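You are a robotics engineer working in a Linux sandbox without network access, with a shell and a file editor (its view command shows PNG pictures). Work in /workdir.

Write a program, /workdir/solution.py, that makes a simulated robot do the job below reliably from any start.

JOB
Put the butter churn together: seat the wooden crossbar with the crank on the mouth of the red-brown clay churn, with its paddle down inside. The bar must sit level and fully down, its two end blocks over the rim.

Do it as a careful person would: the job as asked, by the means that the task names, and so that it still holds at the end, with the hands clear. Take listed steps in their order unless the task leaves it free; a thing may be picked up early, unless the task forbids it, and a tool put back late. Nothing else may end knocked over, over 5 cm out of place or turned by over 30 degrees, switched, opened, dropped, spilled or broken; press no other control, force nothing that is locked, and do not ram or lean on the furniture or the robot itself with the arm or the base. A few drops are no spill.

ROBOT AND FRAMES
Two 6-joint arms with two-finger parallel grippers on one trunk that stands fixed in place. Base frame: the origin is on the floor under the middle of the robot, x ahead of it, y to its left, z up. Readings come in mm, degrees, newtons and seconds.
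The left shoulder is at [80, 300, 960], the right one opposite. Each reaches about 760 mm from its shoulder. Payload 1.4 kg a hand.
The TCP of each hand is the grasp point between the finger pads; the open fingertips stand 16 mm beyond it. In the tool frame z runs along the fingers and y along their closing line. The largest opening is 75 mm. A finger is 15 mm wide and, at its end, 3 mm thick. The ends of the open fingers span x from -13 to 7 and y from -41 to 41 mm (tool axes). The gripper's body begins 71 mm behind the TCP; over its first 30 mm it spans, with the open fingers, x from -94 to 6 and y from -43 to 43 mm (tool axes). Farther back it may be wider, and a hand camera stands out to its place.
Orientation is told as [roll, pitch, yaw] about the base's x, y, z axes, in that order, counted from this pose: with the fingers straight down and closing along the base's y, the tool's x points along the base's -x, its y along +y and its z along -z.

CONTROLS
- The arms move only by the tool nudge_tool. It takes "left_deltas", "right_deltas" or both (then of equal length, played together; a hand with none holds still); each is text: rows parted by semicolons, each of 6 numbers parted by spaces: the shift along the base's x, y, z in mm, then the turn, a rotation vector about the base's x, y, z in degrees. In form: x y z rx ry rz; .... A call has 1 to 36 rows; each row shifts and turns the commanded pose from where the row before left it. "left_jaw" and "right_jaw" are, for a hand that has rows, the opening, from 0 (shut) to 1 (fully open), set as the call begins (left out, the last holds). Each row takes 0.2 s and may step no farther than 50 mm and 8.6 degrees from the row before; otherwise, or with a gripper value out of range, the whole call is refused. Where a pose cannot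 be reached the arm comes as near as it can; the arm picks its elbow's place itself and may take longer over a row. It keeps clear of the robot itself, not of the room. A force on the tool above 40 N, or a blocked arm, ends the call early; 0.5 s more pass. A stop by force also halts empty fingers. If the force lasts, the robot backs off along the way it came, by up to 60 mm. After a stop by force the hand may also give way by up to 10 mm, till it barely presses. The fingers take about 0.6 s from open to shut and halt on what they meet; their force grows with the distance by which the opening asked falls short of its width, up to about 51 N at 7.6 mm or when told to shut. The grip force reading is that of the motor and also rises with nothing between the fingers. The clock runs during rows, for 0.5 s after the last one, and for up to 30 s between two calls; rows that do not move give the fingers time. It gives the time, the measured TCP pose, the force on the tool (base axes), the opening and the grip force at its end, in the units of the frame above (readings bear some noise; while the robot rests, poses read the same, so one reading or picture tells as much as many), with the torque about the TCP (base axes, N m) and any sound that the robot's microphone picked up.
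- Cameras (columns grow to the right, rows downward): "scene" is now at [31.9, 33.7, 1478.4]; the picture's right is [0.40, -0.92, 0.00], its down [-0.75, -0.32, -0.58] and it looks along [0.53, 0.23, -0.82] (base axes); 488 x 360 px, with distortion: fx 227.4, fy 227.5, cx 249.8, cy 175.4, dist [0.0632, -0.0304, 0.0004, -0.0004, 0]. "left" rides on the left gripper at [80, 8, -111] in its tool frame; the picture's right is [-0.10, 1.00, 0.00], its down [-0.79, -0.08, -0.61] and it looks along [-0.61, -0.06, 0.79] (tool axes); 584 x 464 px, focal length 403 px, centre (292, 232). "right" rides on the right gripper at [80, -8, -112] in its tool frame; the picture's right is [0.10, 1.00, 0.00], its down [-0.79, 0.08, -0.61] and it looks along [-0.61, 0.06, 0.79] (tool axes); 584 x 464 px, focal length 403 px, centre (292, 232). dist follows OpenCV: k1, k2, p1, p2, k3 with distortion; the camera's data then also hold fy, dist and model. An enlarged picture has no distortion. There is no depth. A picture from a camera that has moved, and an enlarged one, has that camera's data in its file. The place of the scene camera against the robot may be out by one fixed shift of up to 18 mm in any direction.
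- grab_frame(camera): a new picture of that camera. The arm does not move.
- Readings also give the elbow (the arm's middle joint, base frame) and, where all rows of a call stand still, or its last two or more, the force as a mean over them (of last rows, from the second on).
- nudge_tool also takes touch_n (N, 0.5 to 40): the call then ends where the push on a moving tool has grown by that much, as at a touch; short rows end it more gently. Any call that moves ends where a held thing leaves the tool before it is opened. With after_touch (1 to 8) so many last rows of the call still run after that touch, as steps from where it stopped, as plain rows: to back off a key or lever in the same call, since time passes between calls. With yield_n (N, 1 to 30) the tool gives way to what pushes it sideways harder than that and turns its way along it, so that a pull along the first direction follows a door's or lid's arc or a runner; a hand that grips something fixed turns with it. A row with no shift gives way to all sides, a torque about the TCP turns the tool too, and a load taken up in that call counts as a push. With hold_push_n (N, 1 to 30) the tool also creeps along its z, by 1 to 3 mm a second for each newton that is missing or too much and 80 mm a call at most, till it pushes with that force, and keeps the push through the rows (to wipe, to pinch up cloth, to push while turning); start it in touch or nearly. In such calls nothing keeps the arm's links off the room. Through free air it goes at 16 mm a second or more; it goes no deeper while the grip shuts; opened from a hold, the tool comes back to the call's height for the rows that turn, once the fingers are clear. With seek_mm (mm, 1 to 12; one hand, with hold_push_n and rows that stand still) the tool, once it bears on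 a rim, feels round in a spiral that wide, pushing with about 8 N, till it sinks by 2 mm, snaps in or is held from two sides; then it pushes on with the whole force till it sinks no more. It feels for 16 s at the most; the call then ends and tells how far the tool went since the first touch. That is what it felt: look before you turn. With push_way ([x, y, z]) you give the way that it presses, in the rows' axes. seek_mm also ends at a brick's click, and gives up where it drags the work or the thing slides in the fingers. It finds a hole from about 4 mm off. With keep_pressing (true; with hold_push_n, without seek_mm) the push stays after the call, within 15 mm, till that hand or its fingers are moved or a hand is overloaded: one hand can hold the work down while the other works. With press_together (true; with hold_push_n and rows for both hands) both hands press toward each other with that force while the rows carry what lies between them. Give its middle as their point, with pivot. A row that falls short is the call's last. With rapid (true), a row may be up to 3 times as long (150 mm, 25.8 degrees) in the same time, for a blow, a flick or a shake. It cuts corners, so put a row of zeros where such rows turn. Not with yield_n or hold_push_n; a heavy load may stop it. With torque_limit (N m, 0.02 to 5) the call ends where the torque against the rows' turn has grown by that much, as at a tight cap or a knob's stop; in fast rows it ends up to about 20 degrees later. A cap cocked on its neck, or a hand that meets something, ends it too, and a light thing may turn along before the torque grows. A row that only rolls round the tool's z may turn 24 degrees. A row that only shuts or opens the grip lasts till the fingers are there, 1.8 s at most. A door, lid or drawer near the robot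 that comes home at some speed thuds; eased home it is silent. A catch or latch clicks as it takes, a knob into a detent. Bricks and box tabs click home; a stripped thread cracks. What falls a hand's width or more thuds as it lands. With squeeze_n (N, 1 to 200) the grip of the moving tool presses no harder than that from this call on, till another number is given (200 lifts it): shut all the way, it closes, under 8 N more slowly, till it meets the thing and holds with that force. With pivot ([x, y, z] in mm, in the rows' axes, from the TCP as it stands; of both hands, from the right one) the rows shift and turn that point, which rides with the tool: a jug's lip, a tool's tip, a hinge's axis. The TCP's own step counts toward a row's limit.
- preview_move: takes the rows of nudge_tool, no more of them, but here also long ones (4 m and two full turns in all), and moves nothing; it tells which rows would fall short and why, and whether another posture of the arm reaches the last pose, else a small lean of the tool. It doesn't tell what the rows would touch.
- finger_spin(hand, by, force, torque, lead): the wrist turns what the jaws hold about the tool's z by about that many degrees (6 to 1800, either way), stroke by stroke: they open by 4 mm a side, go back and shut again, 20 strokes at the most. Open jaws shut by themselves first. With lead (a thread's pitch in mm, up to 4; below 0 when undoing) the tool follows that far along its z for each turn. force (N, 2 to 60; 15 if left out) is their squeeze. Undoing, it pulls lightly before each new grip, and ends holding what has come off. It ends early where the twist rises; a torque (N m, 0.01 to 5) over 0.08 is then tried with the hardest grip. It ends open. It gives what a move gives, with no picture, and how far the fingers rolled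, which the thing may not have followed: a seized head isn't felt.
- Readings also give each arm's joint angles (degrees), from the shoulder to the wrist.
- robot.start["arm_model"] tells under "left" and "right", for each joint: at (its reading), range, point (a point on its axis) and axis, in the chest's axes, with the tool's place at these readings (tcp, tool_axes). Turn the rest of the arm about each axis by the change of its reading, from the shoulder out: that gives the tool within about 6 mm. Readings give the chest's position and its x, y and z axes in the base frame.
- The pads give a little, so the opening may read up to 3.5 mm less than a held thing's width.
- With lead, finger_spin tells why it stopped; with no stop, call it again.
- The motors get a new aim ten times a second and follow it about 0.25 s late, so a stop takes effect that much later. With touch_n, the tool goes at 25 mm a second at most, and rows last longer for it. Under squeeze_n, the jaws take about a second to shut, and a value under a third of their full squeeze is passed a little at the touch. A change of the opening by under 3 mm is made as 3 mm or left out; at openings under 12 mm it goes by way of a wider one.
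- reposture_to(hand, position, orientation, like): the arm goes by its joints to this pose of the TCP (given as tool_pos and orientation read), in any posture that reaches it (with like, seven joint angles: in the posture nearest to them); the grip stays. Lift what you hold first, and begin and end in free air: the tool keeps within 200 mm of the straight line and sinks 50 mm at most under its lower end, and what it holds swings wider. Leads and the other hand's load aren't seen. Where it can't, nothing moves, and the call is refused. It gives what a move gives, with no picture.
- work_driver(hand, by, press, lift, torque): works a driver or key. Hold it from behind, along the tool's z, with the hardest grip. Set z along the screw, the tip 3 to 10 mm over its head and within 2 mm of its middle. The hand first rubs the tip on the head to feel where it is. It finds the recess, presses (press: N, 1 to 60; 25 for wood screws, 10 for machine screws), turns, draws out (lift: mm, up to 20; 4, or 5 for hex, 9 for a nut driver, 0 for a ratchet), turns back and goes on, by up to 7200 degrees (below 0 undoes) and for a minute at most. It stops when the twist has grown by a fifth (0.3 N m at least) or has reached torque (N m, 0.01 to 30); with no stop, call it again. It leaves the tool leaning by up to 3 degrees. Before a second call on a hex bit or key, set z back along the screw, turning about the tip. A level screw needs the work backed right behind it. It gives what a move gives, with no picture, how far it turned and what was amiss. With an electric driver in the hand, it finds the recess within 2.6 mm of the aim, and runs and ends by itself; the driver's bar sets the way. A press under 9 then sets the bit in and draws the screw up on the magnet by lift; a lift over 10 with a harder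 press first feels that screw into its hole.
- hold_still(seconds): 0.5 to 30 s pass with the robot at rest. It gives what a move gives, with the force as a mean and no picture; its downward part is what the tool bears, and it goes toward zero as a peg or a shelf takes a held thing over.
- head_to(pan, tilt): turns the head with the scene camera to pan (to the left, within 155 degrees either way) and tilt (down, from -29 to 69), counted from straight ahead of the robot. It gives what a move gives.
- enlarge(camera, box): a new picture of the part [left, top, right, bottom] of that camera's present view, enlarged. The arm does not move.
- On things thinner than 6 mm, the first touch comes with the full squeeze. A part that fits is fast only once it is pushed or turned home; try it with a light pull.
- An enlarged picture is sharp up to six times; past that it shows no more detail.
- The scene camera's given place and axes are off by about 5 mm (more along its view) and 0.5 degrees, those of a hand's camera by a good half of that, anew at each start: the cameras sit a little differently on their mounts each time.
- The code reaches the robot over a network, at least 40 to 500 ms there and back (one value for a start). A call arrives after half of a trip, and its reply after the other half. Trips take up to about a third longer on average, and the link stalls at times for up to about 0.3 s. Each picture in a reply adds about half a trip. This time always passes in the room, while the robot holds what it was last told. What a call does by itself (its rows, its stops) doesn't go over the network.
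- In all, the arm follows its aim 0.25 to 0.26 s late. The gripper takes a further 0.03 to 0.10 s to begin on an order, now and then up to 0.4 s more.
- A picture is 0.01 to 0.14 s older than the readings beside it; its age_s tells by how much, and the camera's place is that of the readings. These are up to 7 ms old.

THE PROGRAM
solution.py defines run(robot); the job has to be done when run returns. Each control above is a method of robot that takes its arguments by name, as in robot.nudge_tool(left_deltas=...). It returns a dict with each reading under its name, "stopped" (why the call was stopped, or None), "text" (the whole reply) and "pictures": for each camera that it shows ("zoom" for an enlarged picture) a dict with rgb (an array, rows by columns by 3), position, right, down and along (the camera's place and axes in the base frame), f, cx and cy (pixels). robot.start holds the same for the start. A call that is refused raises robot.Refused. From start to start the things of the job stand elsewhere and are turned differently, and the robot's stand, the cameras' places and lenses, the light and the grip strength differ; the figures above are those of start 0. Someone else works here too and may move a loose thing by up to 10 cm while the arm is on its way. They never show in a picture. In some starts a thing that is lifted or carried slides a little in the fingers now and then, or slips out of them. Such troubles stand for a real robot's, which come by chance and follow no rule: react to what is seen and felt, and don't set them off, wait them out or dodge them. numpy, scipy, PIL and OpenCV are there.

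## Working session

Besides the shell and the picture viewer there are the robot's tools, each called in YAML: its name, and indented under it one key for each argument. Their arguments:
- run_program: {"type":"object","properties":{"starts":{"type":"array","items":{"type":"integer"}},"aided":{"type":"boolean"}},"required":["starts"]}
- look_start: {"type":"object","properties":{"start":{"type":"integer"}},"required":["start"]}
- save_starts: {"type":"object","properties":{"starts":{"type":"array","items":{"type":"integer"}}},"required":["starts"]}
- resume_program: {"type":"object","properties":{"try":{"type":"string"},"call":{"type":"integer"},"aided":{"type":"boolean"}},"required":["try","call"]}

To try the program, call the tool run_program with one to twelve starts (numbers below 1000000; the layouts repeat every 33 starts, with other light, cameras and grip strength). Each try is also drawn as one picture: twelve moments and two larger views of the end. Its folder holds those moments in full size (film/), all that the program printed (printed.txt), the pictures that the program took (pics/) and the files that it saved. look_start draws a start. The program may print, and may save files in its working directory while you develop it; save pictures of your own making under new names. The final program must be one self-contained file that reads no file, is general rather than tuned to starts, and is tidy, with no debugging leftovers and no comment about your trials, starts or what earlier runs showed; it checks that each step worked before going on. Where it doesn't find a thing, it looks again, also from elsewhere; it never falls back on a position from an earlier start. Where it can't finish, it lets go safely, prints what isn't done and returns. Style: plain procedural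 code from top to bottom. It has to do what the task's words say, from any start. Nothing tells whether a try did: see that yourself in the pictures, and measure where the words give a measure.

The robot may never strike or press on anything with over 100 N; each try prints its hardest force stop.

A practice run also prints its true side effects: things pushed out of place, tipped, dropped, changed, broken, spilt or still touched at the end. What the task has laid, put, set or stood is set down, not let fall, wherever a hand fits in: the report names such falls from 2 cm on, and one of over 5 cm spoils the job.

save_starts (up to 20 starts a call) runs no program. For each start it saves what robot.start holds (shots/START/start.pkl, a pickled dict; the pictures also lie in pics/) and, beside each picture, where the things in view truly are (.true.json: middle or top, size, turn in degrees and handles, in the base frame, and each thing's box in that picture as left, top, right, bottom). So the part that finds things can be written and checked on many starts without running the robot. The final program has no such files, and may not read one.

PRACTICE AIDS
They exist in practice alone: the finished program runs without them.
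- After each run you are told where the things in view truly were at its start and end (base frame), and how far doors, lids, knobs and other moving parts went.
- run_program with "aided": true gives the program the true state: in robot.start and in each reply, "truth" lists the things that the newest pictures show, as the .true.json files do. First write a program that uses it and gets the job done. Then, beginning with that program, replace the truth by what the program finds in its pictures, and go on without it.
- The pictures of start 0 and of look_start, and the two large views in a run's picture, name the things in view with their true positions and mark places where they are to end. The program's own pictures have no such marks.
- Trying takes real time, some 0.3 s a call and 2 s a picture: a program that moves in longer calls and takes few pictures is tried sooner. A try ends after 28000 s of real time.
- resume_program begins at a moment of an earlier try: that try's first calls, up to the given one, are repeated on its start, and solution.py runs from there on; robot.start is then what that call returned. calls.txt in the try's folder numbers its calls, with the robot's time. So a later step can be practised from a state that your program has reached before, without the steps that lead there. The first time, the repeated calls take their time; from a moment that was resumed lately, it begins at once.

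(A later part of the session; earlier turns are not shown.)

View /workdir/pics/a.png

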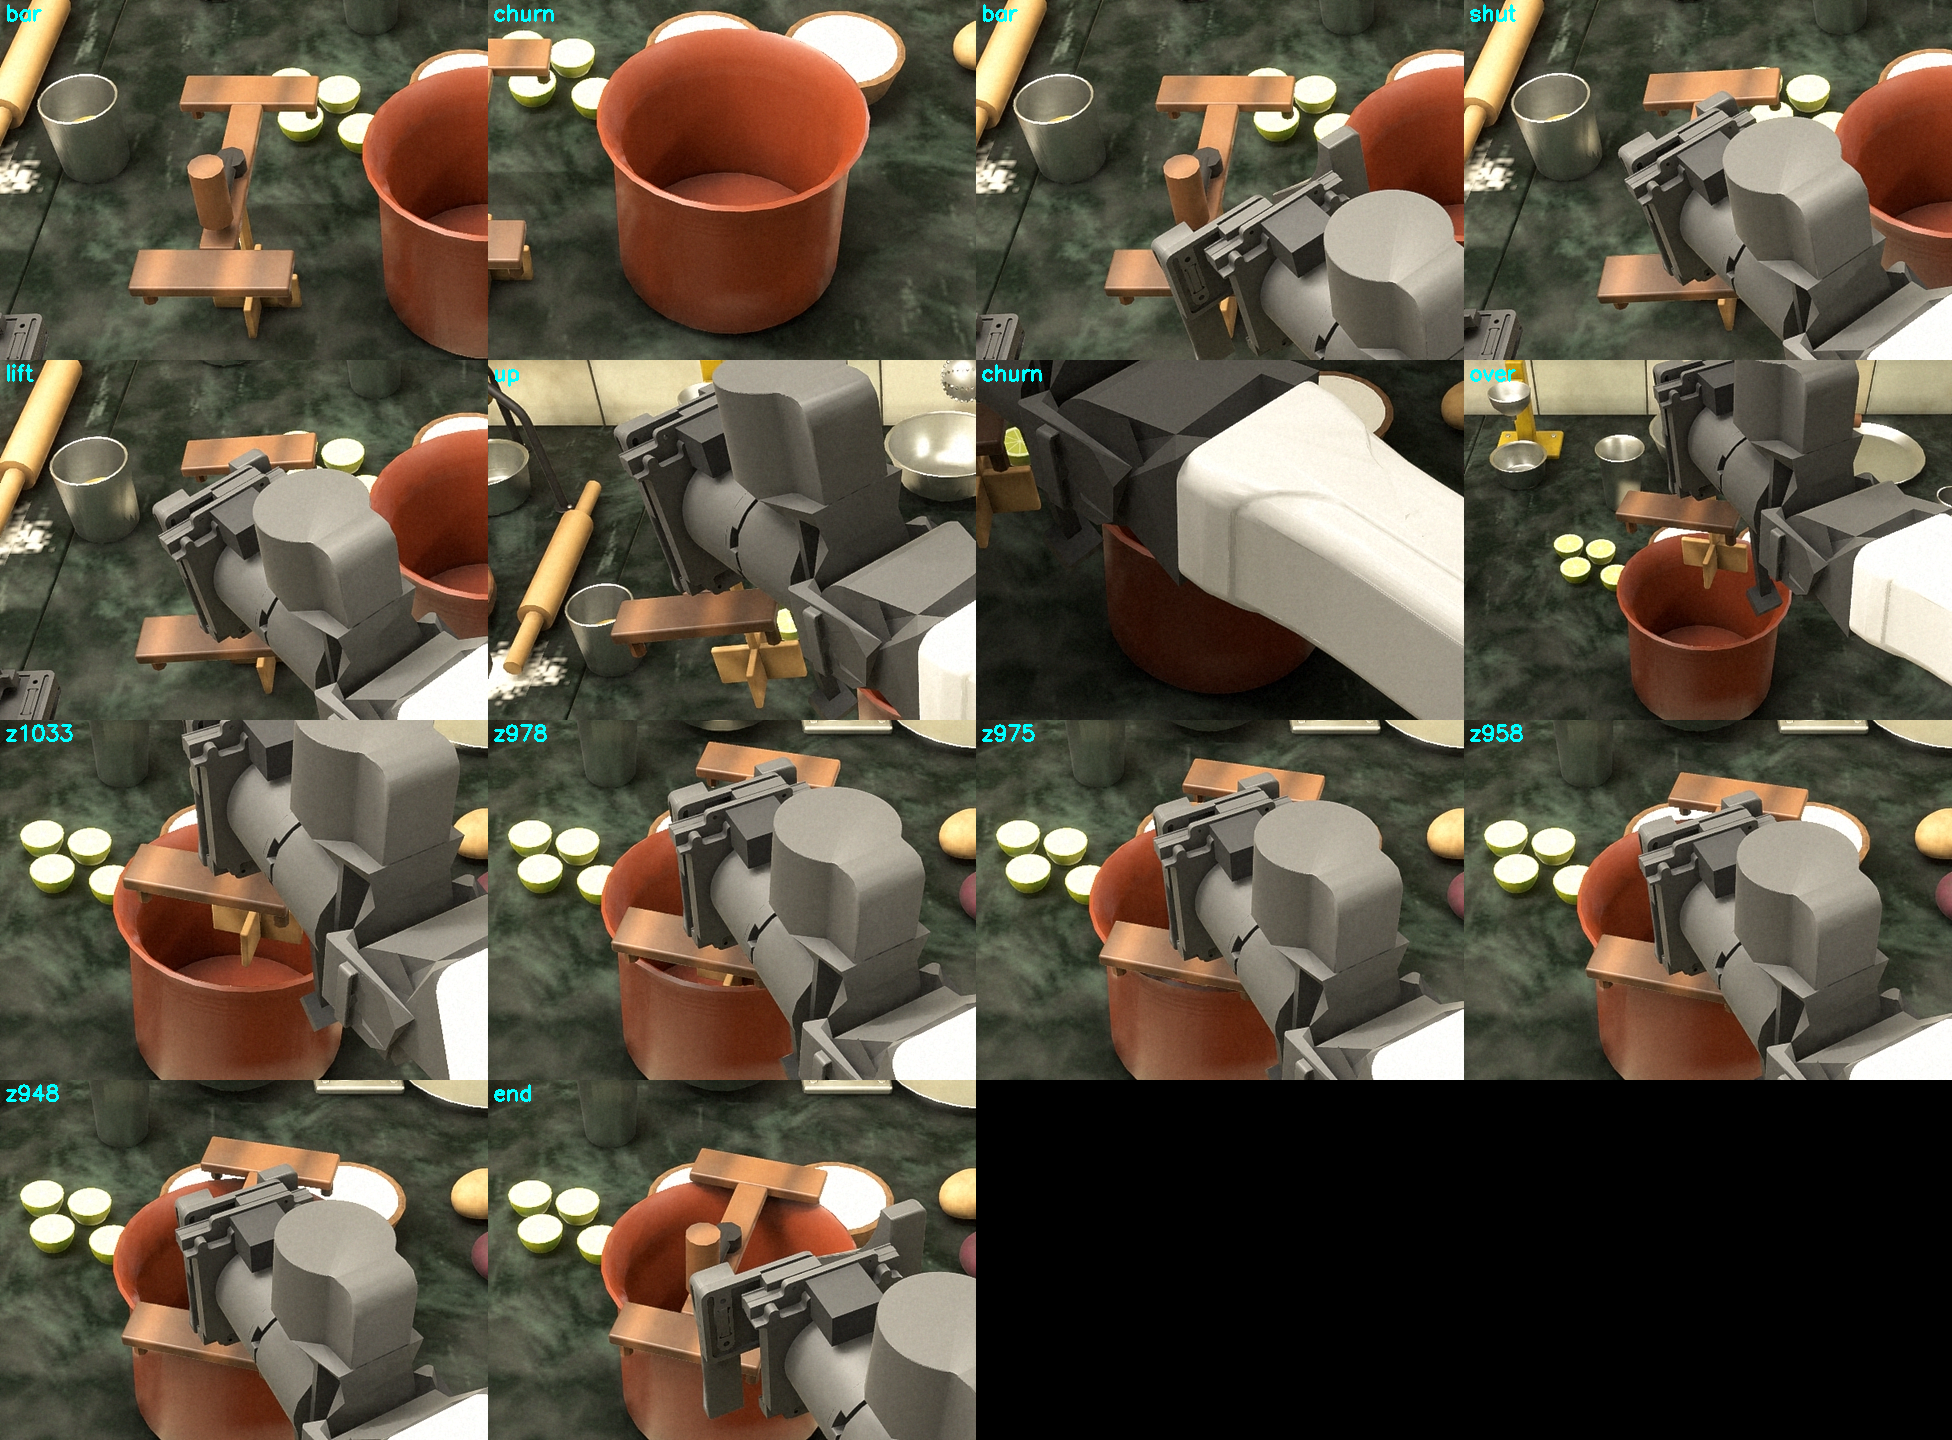

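View /workdir/pics/b.png

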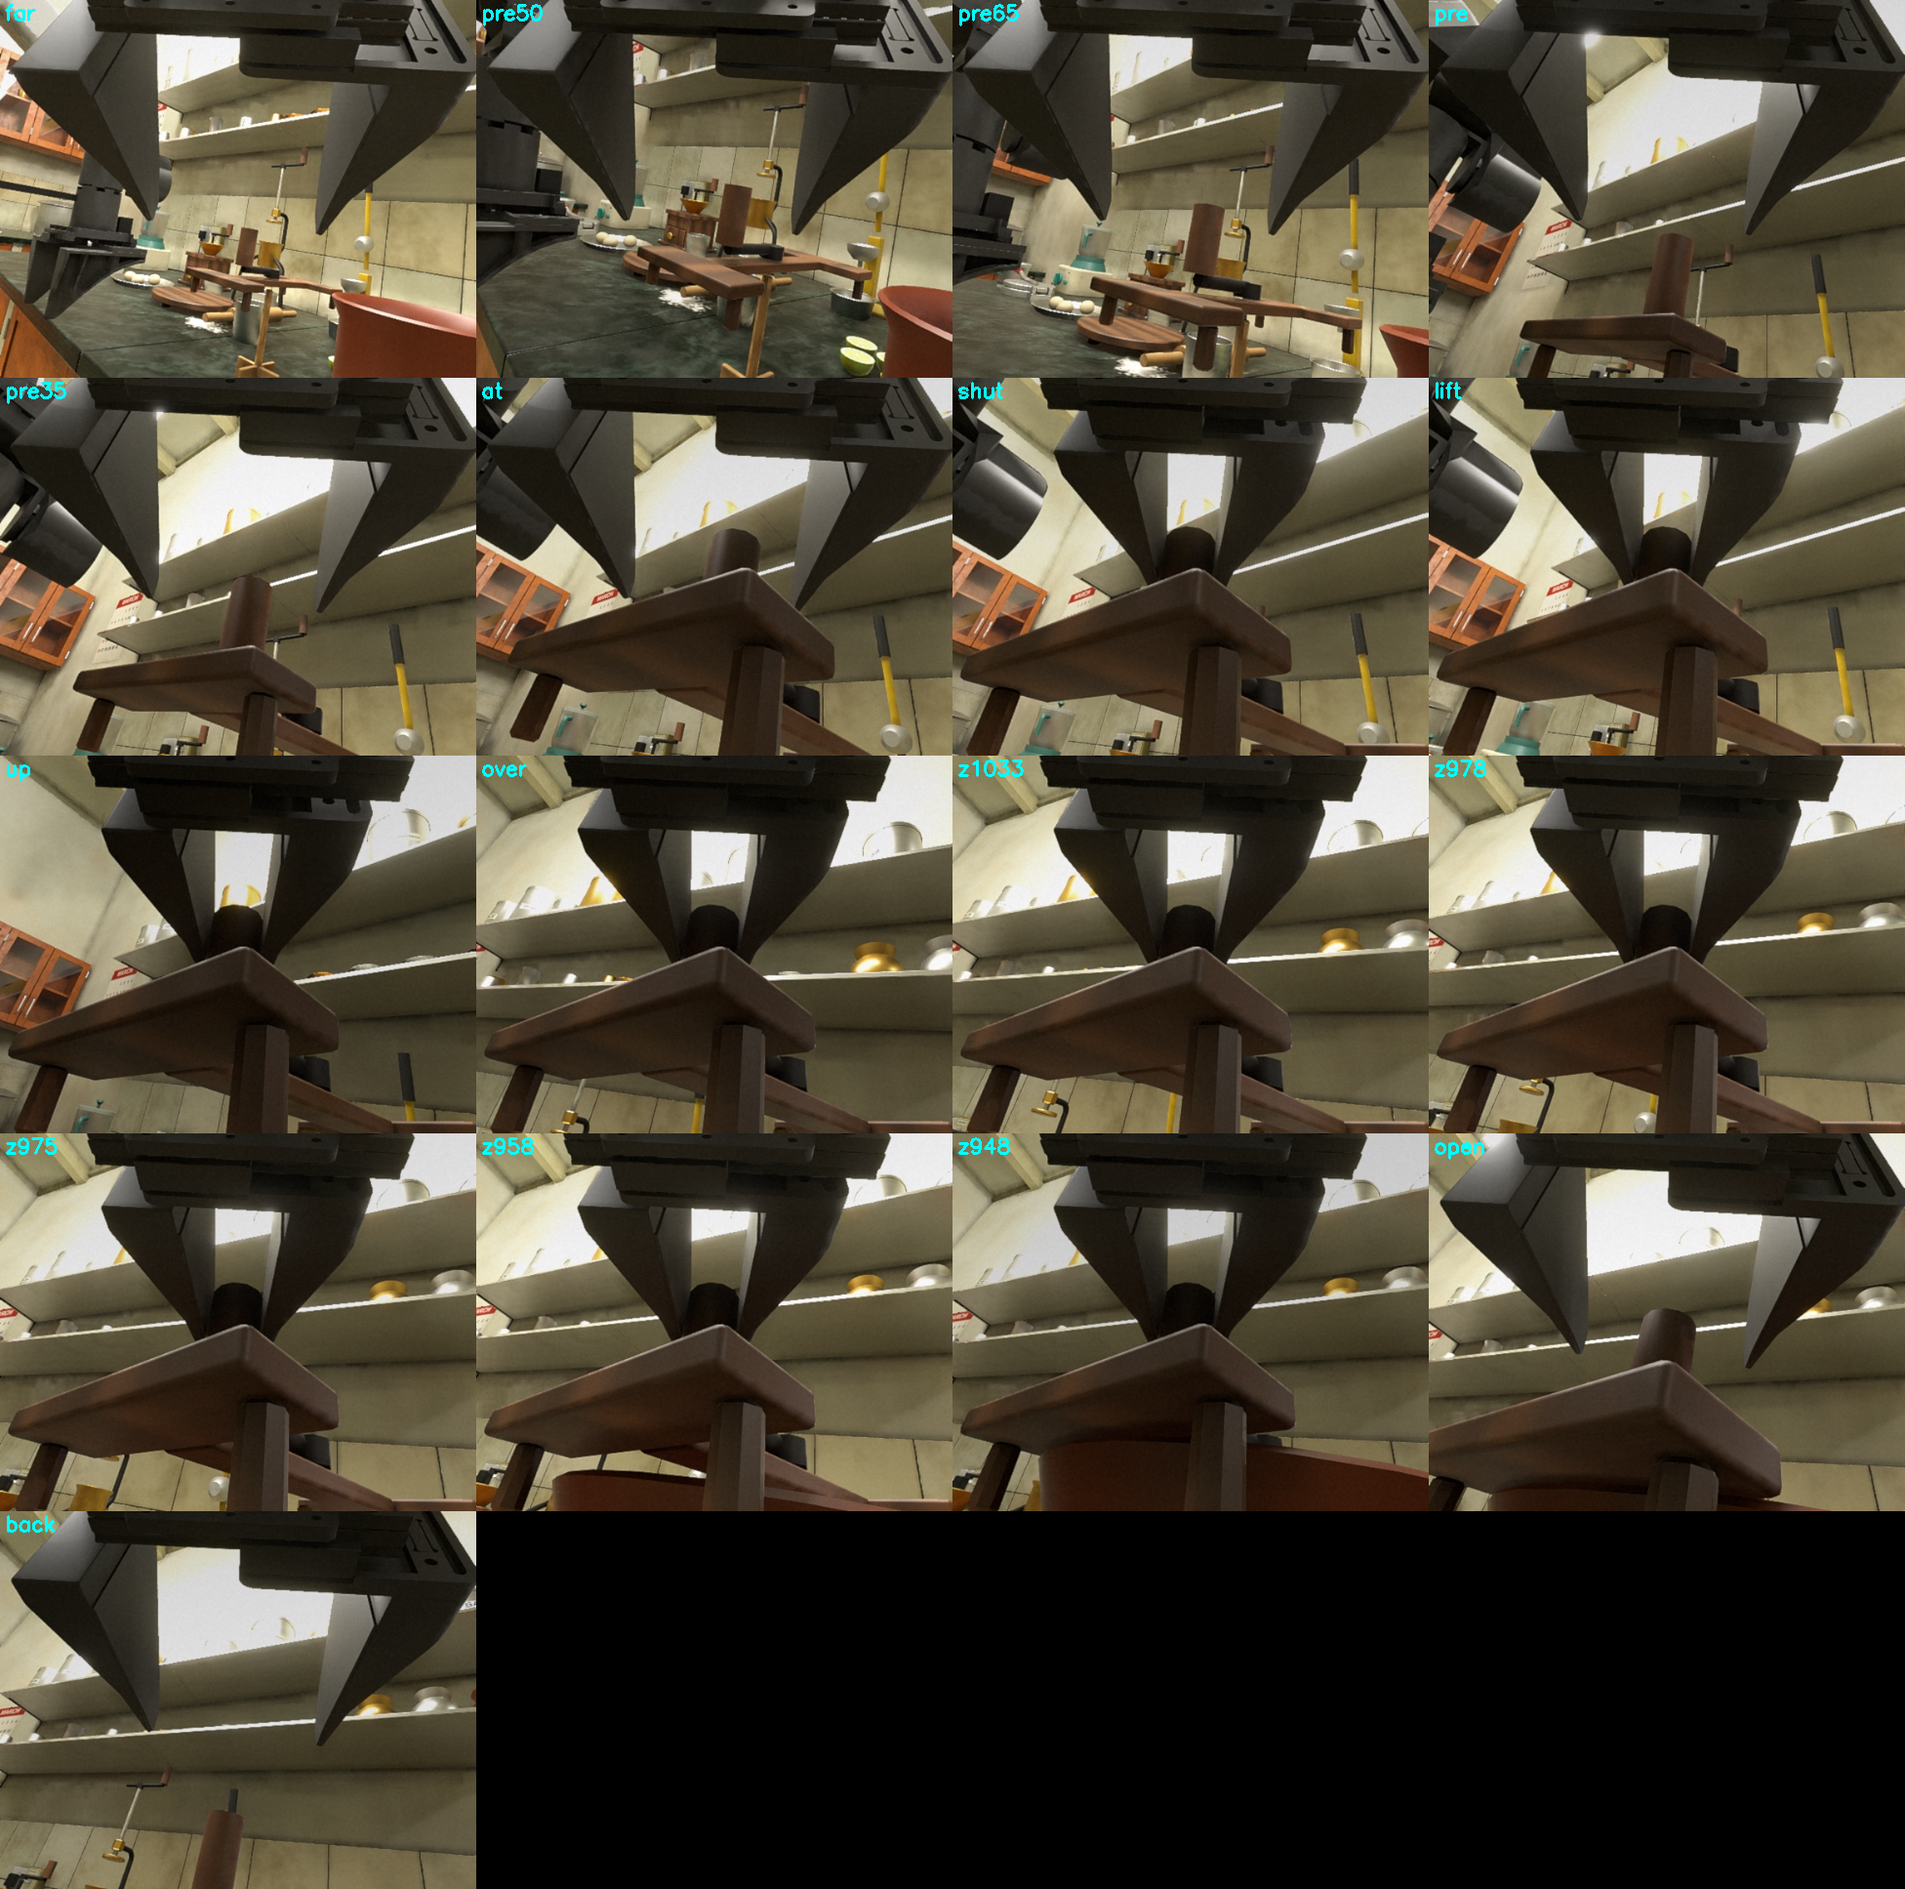

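run_program:
  starts: [2,3,4,5,6,7,8,9,10,11,12,13]
  aided: true

```text
start 2: the program ran to its end; ended at 44 s after 51 calls; force stops 0; side effects: none; picture: runs/007_start2/film.png
truly, at the start (base frame, mm): churn crossbar middle [630.0, 100.0, 933.0], turned -180.0 degrees; churn crank middle [609.0, 100.0, 905.0], turned to 0.0 degrees (shut 0.0, open 360.0); butter churn middle [620.0, -83.0, 876.0], turned -85.0 degrees; batter cup middle [799.0, 270.0, 838.0], turned 170.0 degrees; beetroot middle [800.0, -330.0, 826.0], turned -24.0 degrees; linen top drawer middle [671.0, -450.0, 606.0], slid to 0.0 (shut 0.0, open 360.0)
truly, at the end (base frame, mm): churn crossbar middle [620.0, -81.0, 947.0], turned 166.0 degrees; churn crank middle [599.0, -77.0, 918.0], turned to 2.5 degrees (shut 0.0, open 360.0); butter churn middle [620.0, -83.0, 876.0], turned -85.0 degrees; batter cup middle [799.0, 270.0, 838.0], turned 170.0 degrees; coconut half middle [850.0, -70.0, 826.0], turned -180.0 degrees; lime half middle [822.0, 28.0, 811.0], turned 123.0 degrees; coconut half middle [850.0, -190.0, 826.0], turned -180.0 degrees; beetroot middle [800.0, -330.0, 826.0], turned -24.0 degrees
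truly, parts that move: churn crank turns from 0 (shut) to 360 (open) degrees: 0 at the start, 0 to 2.5 on the way, 2.5 at the end; linen top drawer slides from 0 (shut) to 360 (open) mm: 0 at the start, 0 to 0 on the way, 0 at the end
2] gripper_width=21.4 finger_force=54.9 joint angles=[26.6, 18.0, 0.0, 116.1, -38.6, 95.3, 0.5] t=34.9 stop=None [-3.76, -2.21, -0.92]
   z975 crossbar [618.0, -85.0, 970.0] 167.0 4 | crank [598.0, -83.0, 941.0] 1.1 [[559.0, -69.0, 1025.0]] |  churn [620.0, -83.0, 876.0] -85.0 0
   z975 crossbar [618.0, -85.0, 970.0] 167.0 4 | crank [598.0, -83.0, 941.0] 1.1 [[559.0, -69.0, 1025.0]] |  churn [620.0, -83.0, 876.0] -85.0 0
[ 564.  -63. 1006.] -> tool_pos=[564.7, -62.0, 1010.1] orientation=[0.1, -85.0, 21.3] wrist_force=[-0.9, -0.5, -0.3] wrist_torque=[0.01, 0.17, 0.0] gripper_width=21.4 finger_force=55.1 joint angles=[26.8, 19.7, 0.0, 116.1, -40.8, 95.4, 0.5] t=36.6 stop=None [-0.26, -0.55, 0.42]
   z958 crossbar [622.0, -82.0, 963.0] 167.0 4 | crank [601.0, -79.0, 934.0] 1.1 [[562.0, -66.0, 1017.0]] |  churn [620.0, -83.0, 876.0] -85.0 0
   z958 crossbar [622.0, -82.0, 963.0] 167.0 4 | crank [601.0, -79.0, 934.0] 1.1 [[562.0, -66.0, 1017.0]] |  churn [620.0, -83.0, 876.0] -85.0 0
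[563. -63. 995.] -> tool_pos=[562.9, -61.7, 998.2] orientation=[1.4, -86.0, 19.7] wrist_force=[0.9, -0.2, -0.5] wrist_torque=[0.0, 0.21, 0.07] gripper_width=21.4 finger_force=54.6 joint angles=[27.1, 21.2, 0.0, 118.2, -45.4, 96.0, 0.5] t=38.2 stop=None [1.07, 0.51, 0.15]
   z948 crossbar [621.0, -81.0, 952.0] 167.0 3 | crank [601.0, -78.0, 922.0] 1.1 [[560.0, -65.0, 1006.0]] |  churn [620.0, -83.0, 876.0] -85.0 0
   z948 crossbar [621.0, -81.0, 952.0] 167.0 3 | crank [601.0, -78.0, 922.0] 1.1 [[560.0, -65.0, 1006.0]] |  churn [620.0, -83.0, 876.0] -85.0 0
tool_pos=[566.3, -60.6, 1014.2] orientation=[6.4, -89.7, 14.7] wrist_force=[0.4, -0.2, 0.1] wrist_torque=[0.02, 0.08, 0.0] gripper_width=74.6 finger_force=0.1 joint angles=[27.1, 21.2, 0.0, 118.2, -49.1, 95.9, 0.1] t=40.7 stop=None
   open crossbar [620.0, -81.0, 947.0] 166.0 0 | crank [599.0, -77.0, 918.0] 2.5 [[561.0, -70.0, 1003.0]] |  churn [620.0, -83.0, 876.0] -85.0 0
[ 473.  -97. 1023.] -> tool_pos=[477.7, -95.9, 1031.2] orientation=[-1.9, -86.5, 23.1] wrist_force=[3.5, 2.2, -0.2] wrist_torque=[0.01, -0.08, 0.02] gripper_width=74.6 finger_force=0.0 joint angles=[28.7, -1.1, 0.0, 136.9, -42.3, 97.5, 0.3] t=43.2 stop=None [4.59, 1.99, -0.65]
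   back crossbar [620.0, -81.0, 947.0] 166.0 0 | crank [599.0, -77.0, 918.0] 2.5 [[561.0, -70.0, 1003.0]] |  churn [620.0, -83.0, 876.0] -85.0 0
   end crossbar [620.0, -81.0, 947.0] 166.0 0 | crank [599.0, -77.0, 918.0] 2.5 [[561.0, -70.0, 1003.0]] |  churn [620.0, -83.0, 876.0] -85.0 0

start 3: the program ran to its end; ended at 44 s after 51 calls; force stops 0; side effects: none; picture: runs/007_start3/film.png
truly, at the start (base frame, mm): churn crossbar middle [680.0, 150.0, 933.0], turned -180.0 degrees; churn crank middle [659.0, 150.0, 905.0], turned to 0.0 degrees (shut 0.0, open 360.0); butter churn middle [635.0, -87.0, 876.0], turned -170.0 degrees; linen top drawer middle [721.0, -400.0, 606.0], slid to 0.0 (shut 0.0, open 360.0)
truly, at the end (base frame, mm): churn crossbar middle [638.0, -86.0, 947.0], turned 162.0 degrees; churn crank middle [617.0, -79.0, 918.0], turned to 0.3 degrees (shut 0.0, open 360.0); butter churn middle [635.0, -87.0, 876.0], turned -170.0 degrees; linen top drawer middle [721.0, -400.0, 606.0], slid to 0.0 (shut 0.0, open 360.0)
truly, parts that move: churn crank turns from 0 (shut) to 360 (open) degrees: 0 at the start, 0 to 0.5 on the way, 0.3 at the end; linen top drawer slides from 0 (shut) to 360 (open) mm: 0 at the start, 0 to 0 on the way, 0 at the end
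3 finger_force=50.4 joint angles=[34.5, 34.1, 0.0, 84.9, -19.0, 90.4, 0.1] t=35.3 stop=None [-0.87, 0.75, -0.7]
   z975 crossbar [634.0, -85.0, 971.0] 162.0 5 | crank [612.0, -78.0, 944.0] 0.3 [[581.0, -69.0, 1032.0]] |  churn [635.0, -87.0, 876.0] -170.0 0
   z975 crossbar [634.0, -85.0, 971.0] 162.0 5 | crank [612.0, -78.0, 944.0] 0.3 [[581.0, -69.0, 1032.0]] |  churn [635.0, -87.0, 876.0] -170.0 0
[ 589.  -64. 1014.] -> tool_pos=[589.8, -63.8, 1014.1] orientation=[-0.2, -79.8, -34.0] wrist_force=[0.6, 0.0, -0.7] wrist_torque=[0.08, 0.22, -0.01] gripper_width=22.3 finger_force=50.3 joint angles=[34.6, 35.5, 0.0, 85.7, -21.0, 90.5, 0.1] t=37.1 stop=None [-0.62, 0.63, 0.01]
   z958 crossbar [636.0, -86.0, 958.0] 162.0 5 | crank [613.0, -79.0, 931.0] 0.3 [[583.0, -70.0, 1019.0]] |  churn [635.0, -87.0, 876.0] -170.0 0
   z958 crossbar [636.0, -86.0, 958.0] 162.0 5 | crank [613.0, -79.0, 931.0] 0.3 [[583.0, -70.0, 1019.0]] |  churn [635.0, -87.0, 876.0] -170.0 0
[ 589.  -65. 1004.] -> tool_pos=[589.9, -64.2, 1007.9] orientation=[1.5, -80.6, -35.3] wrist_force=[2.5, -0.3, 1.2] wrist_torque=[0.05, 0.25, -0.04] gripper_width=22.3 finger_force=49.7 joint angles=[34.8, 36.0, 0.0, 87.1, -23.6, 91.0, -0.1] t=38.9 stop=None [1.85, -0.96, 0.57]
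   z948 crossbar [637.0, -86.0, 953.0] 162.0 4 | crank [615.0, -78.0, 926.0] 0.5 [[584.0, -70.0, 1013.0]] |  churn [635.0, -87.0, 876.0] -170.0 0
   z948 crossbar [637.0, -86.0, 953.0] 162.0 4 | crank [615.0, -78.0, 926.0] 0.4 [[584.0, -70.0, 1013.0]] |  churn [635.0, -87.0, 876.0] -170.0 0
tool_pos=[594.6, -67.4, 1025.2] orientation=[2.5, -84.9, -36.3] wrist_force=[-0.3, 0.0, -1.2] wrist_torque=[-0.01, 0.04, 0.0] gripper_width=74.9 finger_force=0.1 joint angles=[34.7, 36.0, 0.0, 87.0, -27.9, 90.9, -0.1] t=41.5 stop=None
   open crossbar [638.0, -86.0, 947.0] 162.0 0 | crank [617.0, -79.0, 918.0] 0.3 [[580.0, -68.0, 1003.0]] |  churn [635.0, -87.0, 876.0] -170.0 0
[ 513.  -12. 1043.] -> tool_pos=[516.5, -14.0, 1047.7] orientation=[2.3, -81.3, -36.4] wrist_force=[3.7, -2.9, -0.6] wrist_torque=[-0.01, -0.06, -0.03] gripper_width=74.9 finger_force=0.1 joint angles=[34.8, 14.6, 0.0, 109.6, -25.5, 90.7, -0.2] t=44.1 stop=None [6.04, -3.78, -0.1]
   back crossbar [638.0, -86.0, 947.0] 162.0 0 | crank [617.0, -79.0, 918.0] 0.3 [[580.0, -68.0, 1003.0]] |  churn [635.0, -87.0, 876.0] -170.0 0
   end crossbar [638.0, -86.0, 947.0] 162.0 0 | crank [617.0, -79.0, 918.0] 0.3 [[580.0, -68.0, 1003.0]] |  churn [635.0, -87.0, 876.0] -170.0 0

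start 4: the program ran to its end; ended at 44 s after 51 calls; force stops 0; side effects: none; picture: runs/007_start4/film.png
truly, at the start (base frame, mm): churn crossbar middle [630.0, 200.0, 933.0], turned -180.0 degrees; churn crank middle [609.0, 200.0, 905.0], turned to 0.0 degrees (shut 0.0, open 360.0); butter churn middle [562.0, -56.0, 876.0], turned 173.0 degrees; linen top drawer middle [671.0, -350.0, 606.0], slid to 0.0 (shut 0.0, open 360.0); batter cup middle [799.0, 370.0, 838.0], turned 170.0 degrees; beetroot middle [800.0, -230.0, 826.0], turned -24.0 degrees; peanut bowl middle [821.0, -361.0, 821.0], turned -36.0 degrees
truly, at the end (base frame, mm): churn crossbar middle [561.0, -56.0, 947.0], turned 155.0 degrees; churn crank middle [542.0, -47.0, 918.0], turned to -0.7 degrees (shut 0.0, open 360.0); butter churn middle [562.0, -56.0, 876.0], turned 173.0 degrees; linen top drawer middle [671.0, -350.0, 606.0], slid to 0.0 (shut 0.0, open 360.0); beetroot middle [800.0, -230.0, 826.0], turned -24.0 degrees; peanut bowl middle [821.0, -361.0, 821.0], turned -36.0 degrees
truly, parts that move: churn crank turns from 0 (shut) to 360 (open) degrees: 0 at the start, -0.7 to 0.2 on the way, -0.7 at the end; linen top drawer slides from 0 (shut) to 360 (open) mm: 0 at the start, 0 to 0 on the way, 0 at the end
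width=22.1 finger_force=53.4 joint angles=[36.9, 17.3, 0.0, 110.3, -27.8, 91.3, 0.1] t=34.8 stop=None [-0.14, -0.21, 0.96]
   z975 crossbar [560.0, -57.0, 976.0] 155.0 2 | crank [541.0, -47.0, 947.0] 0.2 [[505.0, -34.0, 1032.0]] |  churn [562.0, -56.0, 876.0] 173.0 0
   z975 crossbar [560.0, -57.0, 976.0] 155.0 2 | crank [541.0, -47.0, 947.0] 0.2 [[505.0, -34.0, 1032.0]] |  churn [562.0, -56.0, 876.0] 173.0 0
[ 511.  -31. 1008.] -> tool_pos=[510.2, -31.9, 1007.6] orientation=[1.0, -79.9, -36.4] wrist_force=[0.8, -0.8, -0.4] wrist_torque=[0.1, 0.13, -0.01] gripper_width=22.1 finger_force=54.1 joint angles=[36.8, 19.2, 0.0, 112.0, -31.0, 91.4, 0.1] t=36.5 stop=None [0.93, -0.47, 0.56]
   z958 crossbar [562.0, -56.0, 958.0] 156.0 2 | crank [543.0, -46.0, 929.0] 0.2 [[506.0, -33.0, 1014.0]] |  churn [562.0, -56.0, 876.0] 173.0 0
   z958 crossbar [562.0, -56.0, 957.0] 156.0 2 | crank [543.0, -46.0, 929.0] 0.2 [[506.0, -33.0, 1014.0]] |  churn [562.0, -56.0, 876.0] 173.0 0
[510. -32. 999.] -> tool_pos=[510.3, -31.8, 998.5] orientation=[1.0, -80.0, -36.3] wrist_force=[0.3, 0.5, -0.4] wrist_torque=[0.15, 0.16, -0.01] gripper_width=22.1 finger_force=54.1 joint angles=[36.8, 20.1, 0.0, 113.2, -33.2, 91.4, 0.1] t=38.0 stop=None [0.42, -0.41, 0.29]
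   z948 crossbar [562.0, -56.0, 949.0] 156.0 2 | crank [543.0, -46.0, 920.0] 0.2 [[506.0, -33.0, 1005.0]] |  churn [562.0, -56.0, 876.0] 173.0 0
   z948 crossbar [562.0, -56.0, 949.0] 156.0 2 | crank [543.0, -46.0, 920.0] 0.2 [[506.0, -33.0, 1005.0]] |  churn [562.0, -56.0, 876.0] 173.0 0
tool_pos=[514.4, -34.8, 1014.5] orientation=[-1.2, -83.9, -33.9] wrist_force=[0.3, -0.9, -0.4] wrist_torque=[0.09, 0.12, -0.05] gripper_width=75.0 finger_force=0.0 joint angles=[36.9, 20.1, 0.0, 113.2, -37.1, 91.8, 0.3] t=40.6 stop=None
   open crossbar [561.0, -56.0, 947.0] 155.0 0 | crank [542.0, -47.0, 918.0] -0.7 [[507.0, -30.0, 1003.0]] |  churn [562.0, -56.0, 876.0] 173.0 0
[ 434.   22. 1032.] -> tool_pos=[439.7, 19.1, 1042.5] orientation=[-1.4, -81.9, -34.0] wrist_force=[3.3, -1.4, 0.6] wrist_torque=[-0.02, -0.06, -0.06] gripper_width=75.0 finger_force=0.1 joint angles=[37.0, -2.0, 0.0, 130.1, -30.0, 91.5, 0.4] t=43.2 stop=None [4.91, -2.0, 0.08]
   back crossbar [561.0, -56.0, 947.0] 155.0 0 | crank [542.0, -47.0, 918.0] -0.7 [[507.0, -30.0, 1003.0]] |  churn [562.0, -56.0, 876.0] 173.0 0
   end crossbar [561.0, -56.0, 947.0] 155.0 0 | crank [542.0, -47.0, 918.0] -0.7 [[507.0, -30.0, 1003.0]] |  churn [562.0, -56.0, 876.0] 173.0 0

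start 5: the program ran to its end; ended at 56 s after 51 calls; force stops 0; side effects: none; picture: runs/007_start5/film.png
truly, at the start (base frame, mm): churn crossbar middle [680.0, 100.0, 933.0], turned -180.0 degrees; butter churn middle [679.0, -133.0, 876.0], turned -36.0 degrees; churn crank middle [659.0, 100.0, 905.0], turned to 0.0 degrees (shut 0.0, open 360.0)
truly, at the end (base frame, mm): churn crossbar middle [680.0, -135.0, 947.0], turned -169.0 degrees; churn crank middle [659.0, -140.0, 918.0], turned to 1.9 degrees (shut 0.0, open 360.0); butter churn middle [679.0, -133.0, 876.0], turned -36.0 degrees; beetroot middle [850.0, -330.0, 826.0], turned -24.0 degrees; coconut half middle [900.0, -190.0, 826.0], turned -180.0 degrees; coconut half middle [900.0, -70.0, 826.0], turned -180.0 degrees; lime half middle [872.0, 28.0, 811.0], turned 123.0 degrees
truly, parts that move: churn crank turns from 0 (shut) to 360 (open) degrees: 0 at the start, 0 to 9 on the way, 1.9 at the end
, 20.6, 0.0, 109.9, -36.0, 90.6, 0.3] t=44.9 stop=None [-0.6, -0.09, 0.33]
   z975 crossbar [678.0, -135.0, 977.0] -168.0 1 | crank [657.0, -140.0, 948.0] 1.8 [[620.0, -148.0, 1033.0]] |  churn [679.0, -133.0, 876.0] -36.0 0
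   z975 crossbar [678.0, -135.0, 977.0] -168.0 1 | crank [657.0, -140.0, 948.0] 1.8 [[620.0, -148.0, 1033.0]] |  churn [679.0, -133.0, 876.0] -36.0 0
[ 614. -142. 1011.] -> tool_pos=[613.8, -143.5, 1010.2] orientation=[0.8, -84.8, 14.1] wrist_force=[-1.7, -0.7, -1.6] wrist_torque=[0.01, 0.1, -0.01] gripper_width=21.4 finger_force=59.9 joint angles=[16.1, 22.8, 0.0, 111.3, -39.0, 91.1, 0.2] t=47.2 stop=None [-1.01, -0.73, -1.32]
   z958 crossbar [679.0, -136.0, 956.0] -169.0 2 | crank [658.0, -142.0, 928.0] 1.8 [[622.0, -148.0, 1013.0]] |  churn [679.0, -133.0, 876.0] -36.0 0
   z958 crossbar [679.0, -136.0, 956.0] -169.0 2 | crank [658.0, -142.0, 928.0] 1.8 [[622.0, -148.0, 1013.0]] |  churn [679.0, -133.0, 876.0] -36.0 0
[ 614. -140. 1002.] -> tool_pos=[614.0, -141.2, 1003.3] orientation=[-1.6, -85.1, 16.6] wrist_force=[0.3, -0.3, -0.2] wrist_torque=[0.03, 0.23, 0.04] gripper_width=21.4 finger_force=59.6 joint angles=[16.4, 23.9, 0.0, 111.9, -40.8, 91.5, 0.0] t=49.4 stop=None [1.63, -0.54, 0.46]
   z948 crossbar [680.0, -135.0, 949.0] -169.0 2 | crank [659.0, -140.0, 921.0] 1.8 [[622.0, -147.0, 1006.0]] |  churn [679.0, -133.0, 876.0] -36.0 0
   z948 crossbar [680.0, -135.0, 949.0] -169.0 2 | crank [659.0, -140.0, 921.0] 1.8 [[622.0, -147.0, 1006.0]] |  churn [679.0, -133.0, 876.0] -36.0 0
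tool_pos=[617.6, -139.7, 1020.0] orientation=[-8.5, -89.1, 23.4] wrist_force=[0.1, 0.3, -0.4] wrist_torque=[-0.02, 0.07, 0.02] gripper_width=74.3 finger_force=0.1 joint angles=[16.5, 23.9, 0.0, 111.9, -44.8, 91.6, -0.1] t=52.4 stop=None
   open crossbar [680.0, -135.0, 947.0] -169.0 0 | crank [659.0, -140.0, 918.0] 1.9 [[621.0, -148.0, 1003.0]] |  churn [679.0, -133.0, 876.0] -36.0 0
[ 521. -166. 1029.] -> tool_pos=[526.7, -165.2, 1038.4] orientation=[-0.9, -86.6, 16.1] wrist_force=[3.9, 0.8, 1.0] wrist_torque=[-0.02, -0.04, -0.05] gripper_width=74.3 finger_force=0.0 joint angles=[16.6, 2.3, 0.0, 131.8, -40.8, 91.5, 0.0] t=55.4 stop=None [4.24, 1.4, -0.4]
   back crossbar [680.0, -135.0, 947.0] -169.0 0 | crank [659.0, -140.0, 918.0] 1.9 [[621.0, -148.0, 1003.0]] |  churn [679.0, -133.0, 876.0] -36.0 0
   end crossbar [680.0, -135.0, 947.0] -169.0 0 | crank [659.0, -140.0, 918.0] 1.9 [[621.0, -148.0, 1003.0]] |  churn [679.0, -133.0, 876.0] -36.0 0

start 6: the program ran to its end; ended at 69 s after 51 calls; force stops 0; side effects: none; picture: runs/007_start6/film.png
truly, at the start (base frame, mm): churn crossbar middle [630.0, 100.0, 933.0], turned -180.0 degrees; butter churn middle [578.0, -119.0, 876.0], turned 58.0 degrees; churn crank middle [609.0, 100.0, 905.0], turned to 0.0 degrees (shut 0.0, open 360.0); batter cup middle [799.0, 270.0, 838.0], turned 170.0 degrees; beetroot middle [800.0, -330.0, 826.0], turned -24.0 degrees; linen top drawer middle [671.0, -450.0, 606.0], slid to 0.0 (shut 0.0, open 360.0)
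truly, at the end (base frame, mm): churn crossbar middle [579.0, -122.0, 947.0], turned 161.0 degrees; churn crank middle [559.0, -115.0, 918.0], turned to -0.0 degrees (shut 0.0, open 360.0); butter churn middle [578.0, -119.0, 876.0], turned 58.0 degrees; batter cup middle [799.0, 270.0, 838.0], turned 170.0 degrees
truly, parts that move: churn crank turns from 0 (shut) to 360 (open) degrees: 0 at the start, 0 to 0 on the way, -0 at the end; linen top drawer slides from 0 (shut) to 360 (open) mm: 0 at the start, 0 to 0 on the way, 0 at the end
e=53.6 joint angles=[25.0, 8.9, 0.0, 128.9, -42.8, 95.7, 0.6] t=53.8 stop=None [-3.19, -0.85, -1.35]
   z975 crossbar [578.0, -120.0, 972.0] 161.0 0 | crank [557.0, -113.0, 944.0] 0.0 [[521.0, -101.0, 1029.0]] |  churn [578.0, -119.0, 876.0] 58.0 0
   z975 crossbar [578.0, -120.0, 972.0] 161.0 0 | crank [557.0, -113.0, 944.0] 0.0 [[521.0, -101.0, 1029.0]] |  churn [578.0, -119.0, 876.0] 58.0 0
[ 524. -100. 1001.] -> tool_pos=[525.0, -99.7, 1003.8] orientation=[1.7, -85.0, 17.7] wrist_force=[0.3, 0.0, 0.4] wrist_torque=[-0.07, 0.18, 0.02] gripper_width=22.2 finger_force=54.2 joint angles=[25.1, 10.7, 0.0, 129.8, -45.6, 95.8, 0.6] t=57.0 stop=None [0.14, -0.21, 0.76]
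   z958 crossbar [579.0, -120.0, 961.0] 161.0 0 | crank [559.0, -113.0, 933.0] 0.0 [[522.0, -101.0, 1017.0]] |  churn [578.0, -119.0, 876.0] 58.0 0
   z958 crossbar [579.0, -120.0, 961.0] 161.0 0 | crank [559.0, -113.0, 933.0] 0.0 [[522.0, -101.0, 1017.0]] |  churn [578.0, -119.0, 876.0] 58.0 0
[524. -99. 991.] -> tool_pos=[524.7, -99.9, 990.0] orientation=[-0.9, -84.9, 19.8] wrist_force=[0.3, -0.2, -0.2] wrist_torque=[0.04, 0.22, 0.0] gripper_width=22.2 finger_force=54.7 joint angles=[25.4, 12.7, 0.0, 131.2, -48.8, 96.5, 0.5] t=60.1 stop=None [0.14, -0.49, 0.78]
   z948 crossbar [579.0, -122.0, 947.0] 161.0 0 | crank [559.0, -115.0, 919.0] 0.0 [[522.0, -102.0, 1004.0]] |  churn [578.0, -119.0, 876.0] 58.0 0
   z948 crossbar [579.0, -122.0, 947.0] 161.0 0 | crank [559.0, -115.0, 919.0] 0.0 [[522.0, -102.0, 1003.0]] |  churn [578.0, -119.0, 876.0] 58.0 0
tool_pos=[527.4, -98.4, 1003.2] orientation=[2.1, -88.1, 16.8] wrist_force=[0.2, -0.1, -1.1] wrist_torque=[-0.05, 0.15, 0.01] gripper_width=75.0 finger_force=0.1 joint angles=[25.4, 12.7, 0.0, 131.1, -51.9, 96.5, 0.3] t=64.1 stop=None
   open crossbar [579.0, -122.0, 947.0] 161.0 0 | crank [559.0, -115.0, 918.0] -0.0 [[522.0, -102.0, 1003.0]] |  churn [578.0, -119.0, 876.0] 58.0 0
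[ 433. -131. 1012.] -> tool_pos=[439.6, -130.6, 1026.9] orientation=[-1.7, -87.9, 21.0] wrist_force=[3.6, 0.6, -0.9] wrist_torque=[0.09, -0.03, 0.03] gripper_width=75.0 finger_force=0.1 joint angles=[27.2, -11.4, 0.0, 148.6, -45.1, 97.9, 0.2] t=67.6 stop=None [4.3, 0.94, -0.42]
   back crossbar [579.0, -122.0, 947.0] 161.0 0 | crank [559.0, -115.0, 918.0] -0.0 [[522.0, -102.0, 1003.0]] |  churn [578.0, -119.0, 876.0] 58.0 0
   end crossbar [579.0, -122.0, 947.0] 161.0 0 | crank [559.0, -115.0, 918.0] -0.0 [[522.0, -102.0, 1003.0]] |  churn [578.0, -119.0, 876.0] 58.0 0

start 7: the program ran to its end; ended at 60 s after 51 calls; force stops 0; side effects: none; picture: runs/007_start7/film.png
truly, at the start (base frame, mm): churn crossbar middle [680.0, 150.0, 933.0], turned -180.0 degrees; butter churn middle [644.0, -199.0, 876.0], turned 141.0 degrees; churn crank middle [659.0, 150.0, 905.0], turned to 0.0 degrees (shut 0.0, open 360.0); linen top drawer middle [721.0, -400.0, 606.0], slid to 0.0 (shut 0.0, open 360.0)
truly, at the end (base frame, mm): churn crossbar middle [644.0, -196.0, 947.0], turned 150.0 degrees; churn crank middle [625.0, -185.0, 918.0], turned to -0.6 degrees (shut 0.0, open 360.0); butter churn middle [644.0, -199.0, 876.0], turned 141.0 degrees
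truly, parts that move: churn crank turns from 0 (shut) to 360 (open) degrees: 0 at the start, -0.6 to 0 on the way, -0.6 at the end; linen top drawer slides from 0 (shut) to 360 (open) mm: 0 at the start, 0 to 0 on the way, 0 at the end
5.5, 17.8, 0.0, 116.2, -38.3, 95.6, 0.6] t=47.5 stop=None [-3.46, -1.54, -1.12]
   z975 crossbar [642.0, -198.0, 970.0] 149.0 1 | crank [623.0, -187.0, 941.0] -0.2 [[590.0, -169.0, 1027.0]] |  churn [644.0, -199.0, 876.0] 141.0 0
   z975 crossbar [642.0, -198.0, 970.0] 149.0 1 | crank [623.0, -187.0, 941.0] -0.2 [[590.0, -169.0, 1027.0]] |  churn [644.0, -199.0, 876.0] 141.0 0
[ 599. -169. 1005.] -> tool_pos=[600.4, -167.5, 1010.7] orientation=[2.2, -85.9, 7.5] wrist_force=[-0.2, -0.1, -0.2] wrist_torque=[0.02, 0.22, -0.01] gripper_width=22.5 finger_force=56.7 joint angles=[15.4, 19.6, 0.0, 117.0, -42.6, 95.7, 0.6] t=50.0 stop=None [0.53, -0.3, 0.94]
   z958 crossbar [646.0, -197.0, 965.0] 149.0 2 | crank [629.0, -185.0, 936.0] -0.2 [[594.0, -168.0, 1021.0]] |  churn [644.0, -199.0, 876.0] 141.0 0
   z958 crossbar [646.0, -197.0, 965.0] 149.0 2 | crank [629.0, -185.0, 936.0] -0.2 [[594.0, -168.0, 1021.0]] |  churn [644.0, -199.0, 876.0] 141.0 0
[ 598. -170.  994.] -> tool_pos=[597.8, -168.9, 995.1] orientation=[0.4, -85.1, 9.7] wrist_force=[0.1, 0.3, -0.5] wrist_torque=[0.01, 0.23, -0.03] gripper_width=22.5 finger_force=56.7 joint angles=[15.2, 20.8, 0.0, 118.7, -44.6, 95.1, 0.5] t=52.4 stop=None [0.63, 0.56, 0.87]
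   z948 crossbar [643.0, -196.0, 949.0] 150.0 1 | crank [625.0, -185.0, 920.0] -0.1 [[591.0, -167.0, 1005.0]] |  churn [644.0, -199.0, 876.0] 141.0 0
   z948 crossbar [643.0, -196.0, 949.0] 150.0 1 | crank [625.0, -185.0, 920.0] -0.1 [[591.0, -167.0, 1005.0]] |  churn [644.0, -199.0, 876.0] 141.0 0
tool_pos=[602.4, -167.9, 1012.3] orientation=[36.2, -89.3, -26.1] wrist_force=[0.9, 0.6, -0.2] wrist_torque=[0.02, 0.09, -0.01] gripper_width=75.0 finger_force=0.0 joint angles=[15.2, 21.0, 0.0, 118.6, -49.1, 95.0, 0.4] t=55.6 stop=None
   open crossbar [644.0, -196.0, 947.0] 150.0 0 | crank [625.0, -185.0, 918.0] -0.6 [[592.0, -166.0, 1003.0]] |  churn [644.0, -199.0, 876.0] 141.0 0
[ 504. -185. 1021.] -> tool_pos=[508.8, -184.9, 1029.4] orientation=[-5.0, -86.7, 15.0] wrist_force=[3.3, 0.3, -0.5] wrist_torque=[0.04, -0.04, 0.08] gripper_width=75.0 finger_force=0.0 joint angles=[16.8, -1.1, 0.0, 137.8, -43.4, 96.8, 0.1] t=58.7 stop=None [5.61, 0.88, -0.72]
   back crossbar [644.0, -196.0, 947.0] 150.0 0 | crank [625.0, -185.0, 918.0] -0.6 [[592.0, -166.0, 1003.0]] |  churn [644.0, -199.0, 876.0] 141.0 0
   end crossbar [644.0, -196.0, 947.0] 150.0 0 | crank [625.0, -185.0, 918.0] -0.6 [[592.0, -166.0, 1003.0]] |  churn [644.0, -199.0, 876.0] 141.0 0

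start 8: the program ran to its end; ended at 43 s after 51 calls; force stops 0; side effects: none; picture: runs/007_start8/film.png
truly, at the start (base frame, mm): churn crossbar middle [630.0, 150.0, 933.0], turned -180.0 degrees; churn crank middle [609.0, 150.0, 905.0], turned to 0.0 degrees (shut 0.0, open 360.0); butter churn middle [640.0, -52.0, 876.0], turned -121.0 degrees; linen top drawer middle [671.0, -400.0, 606.0], slid to 0.0 (shut 0.0, open 360.0); beetroot middle [800.0, -280.0, 826.0], turned -24.0 degrees; batter cup middle [799.0, 320.0, 838.0], turned 170.0 degrees; peanut bowl middle [821.0, -411.0, 821.0], turned -36.0 degrees
truly, at the end (base frame, mm): churn crossbar middle [641.0, -53.0, 947.0], turned 167.0 degrees; churn crank middle [620.0, -49.0, 918.0], turned to 1.4 degrees (shut 0.0, open 360.0); butter churn middle [640.0, -52.0, 876.0], turned -121.0 degrees; coconut half middle [850.0, -20.0, 826.0], turned -180.0 degrees; coconut half middle [850.0, -140.0, 826.0], turned -180.0 degrees; lime half middle [822.0, 78.0, 811.0], turned 123.0 degrees; beetroot middle [800.0, -280.0, 826.0], turned -24.0 degrees; batter cup middle [799.0, 320.0, 838.0], turned 170.0 degrees; lime half middle [838.0, 135.0, 811.0], turned 144.0 degrees
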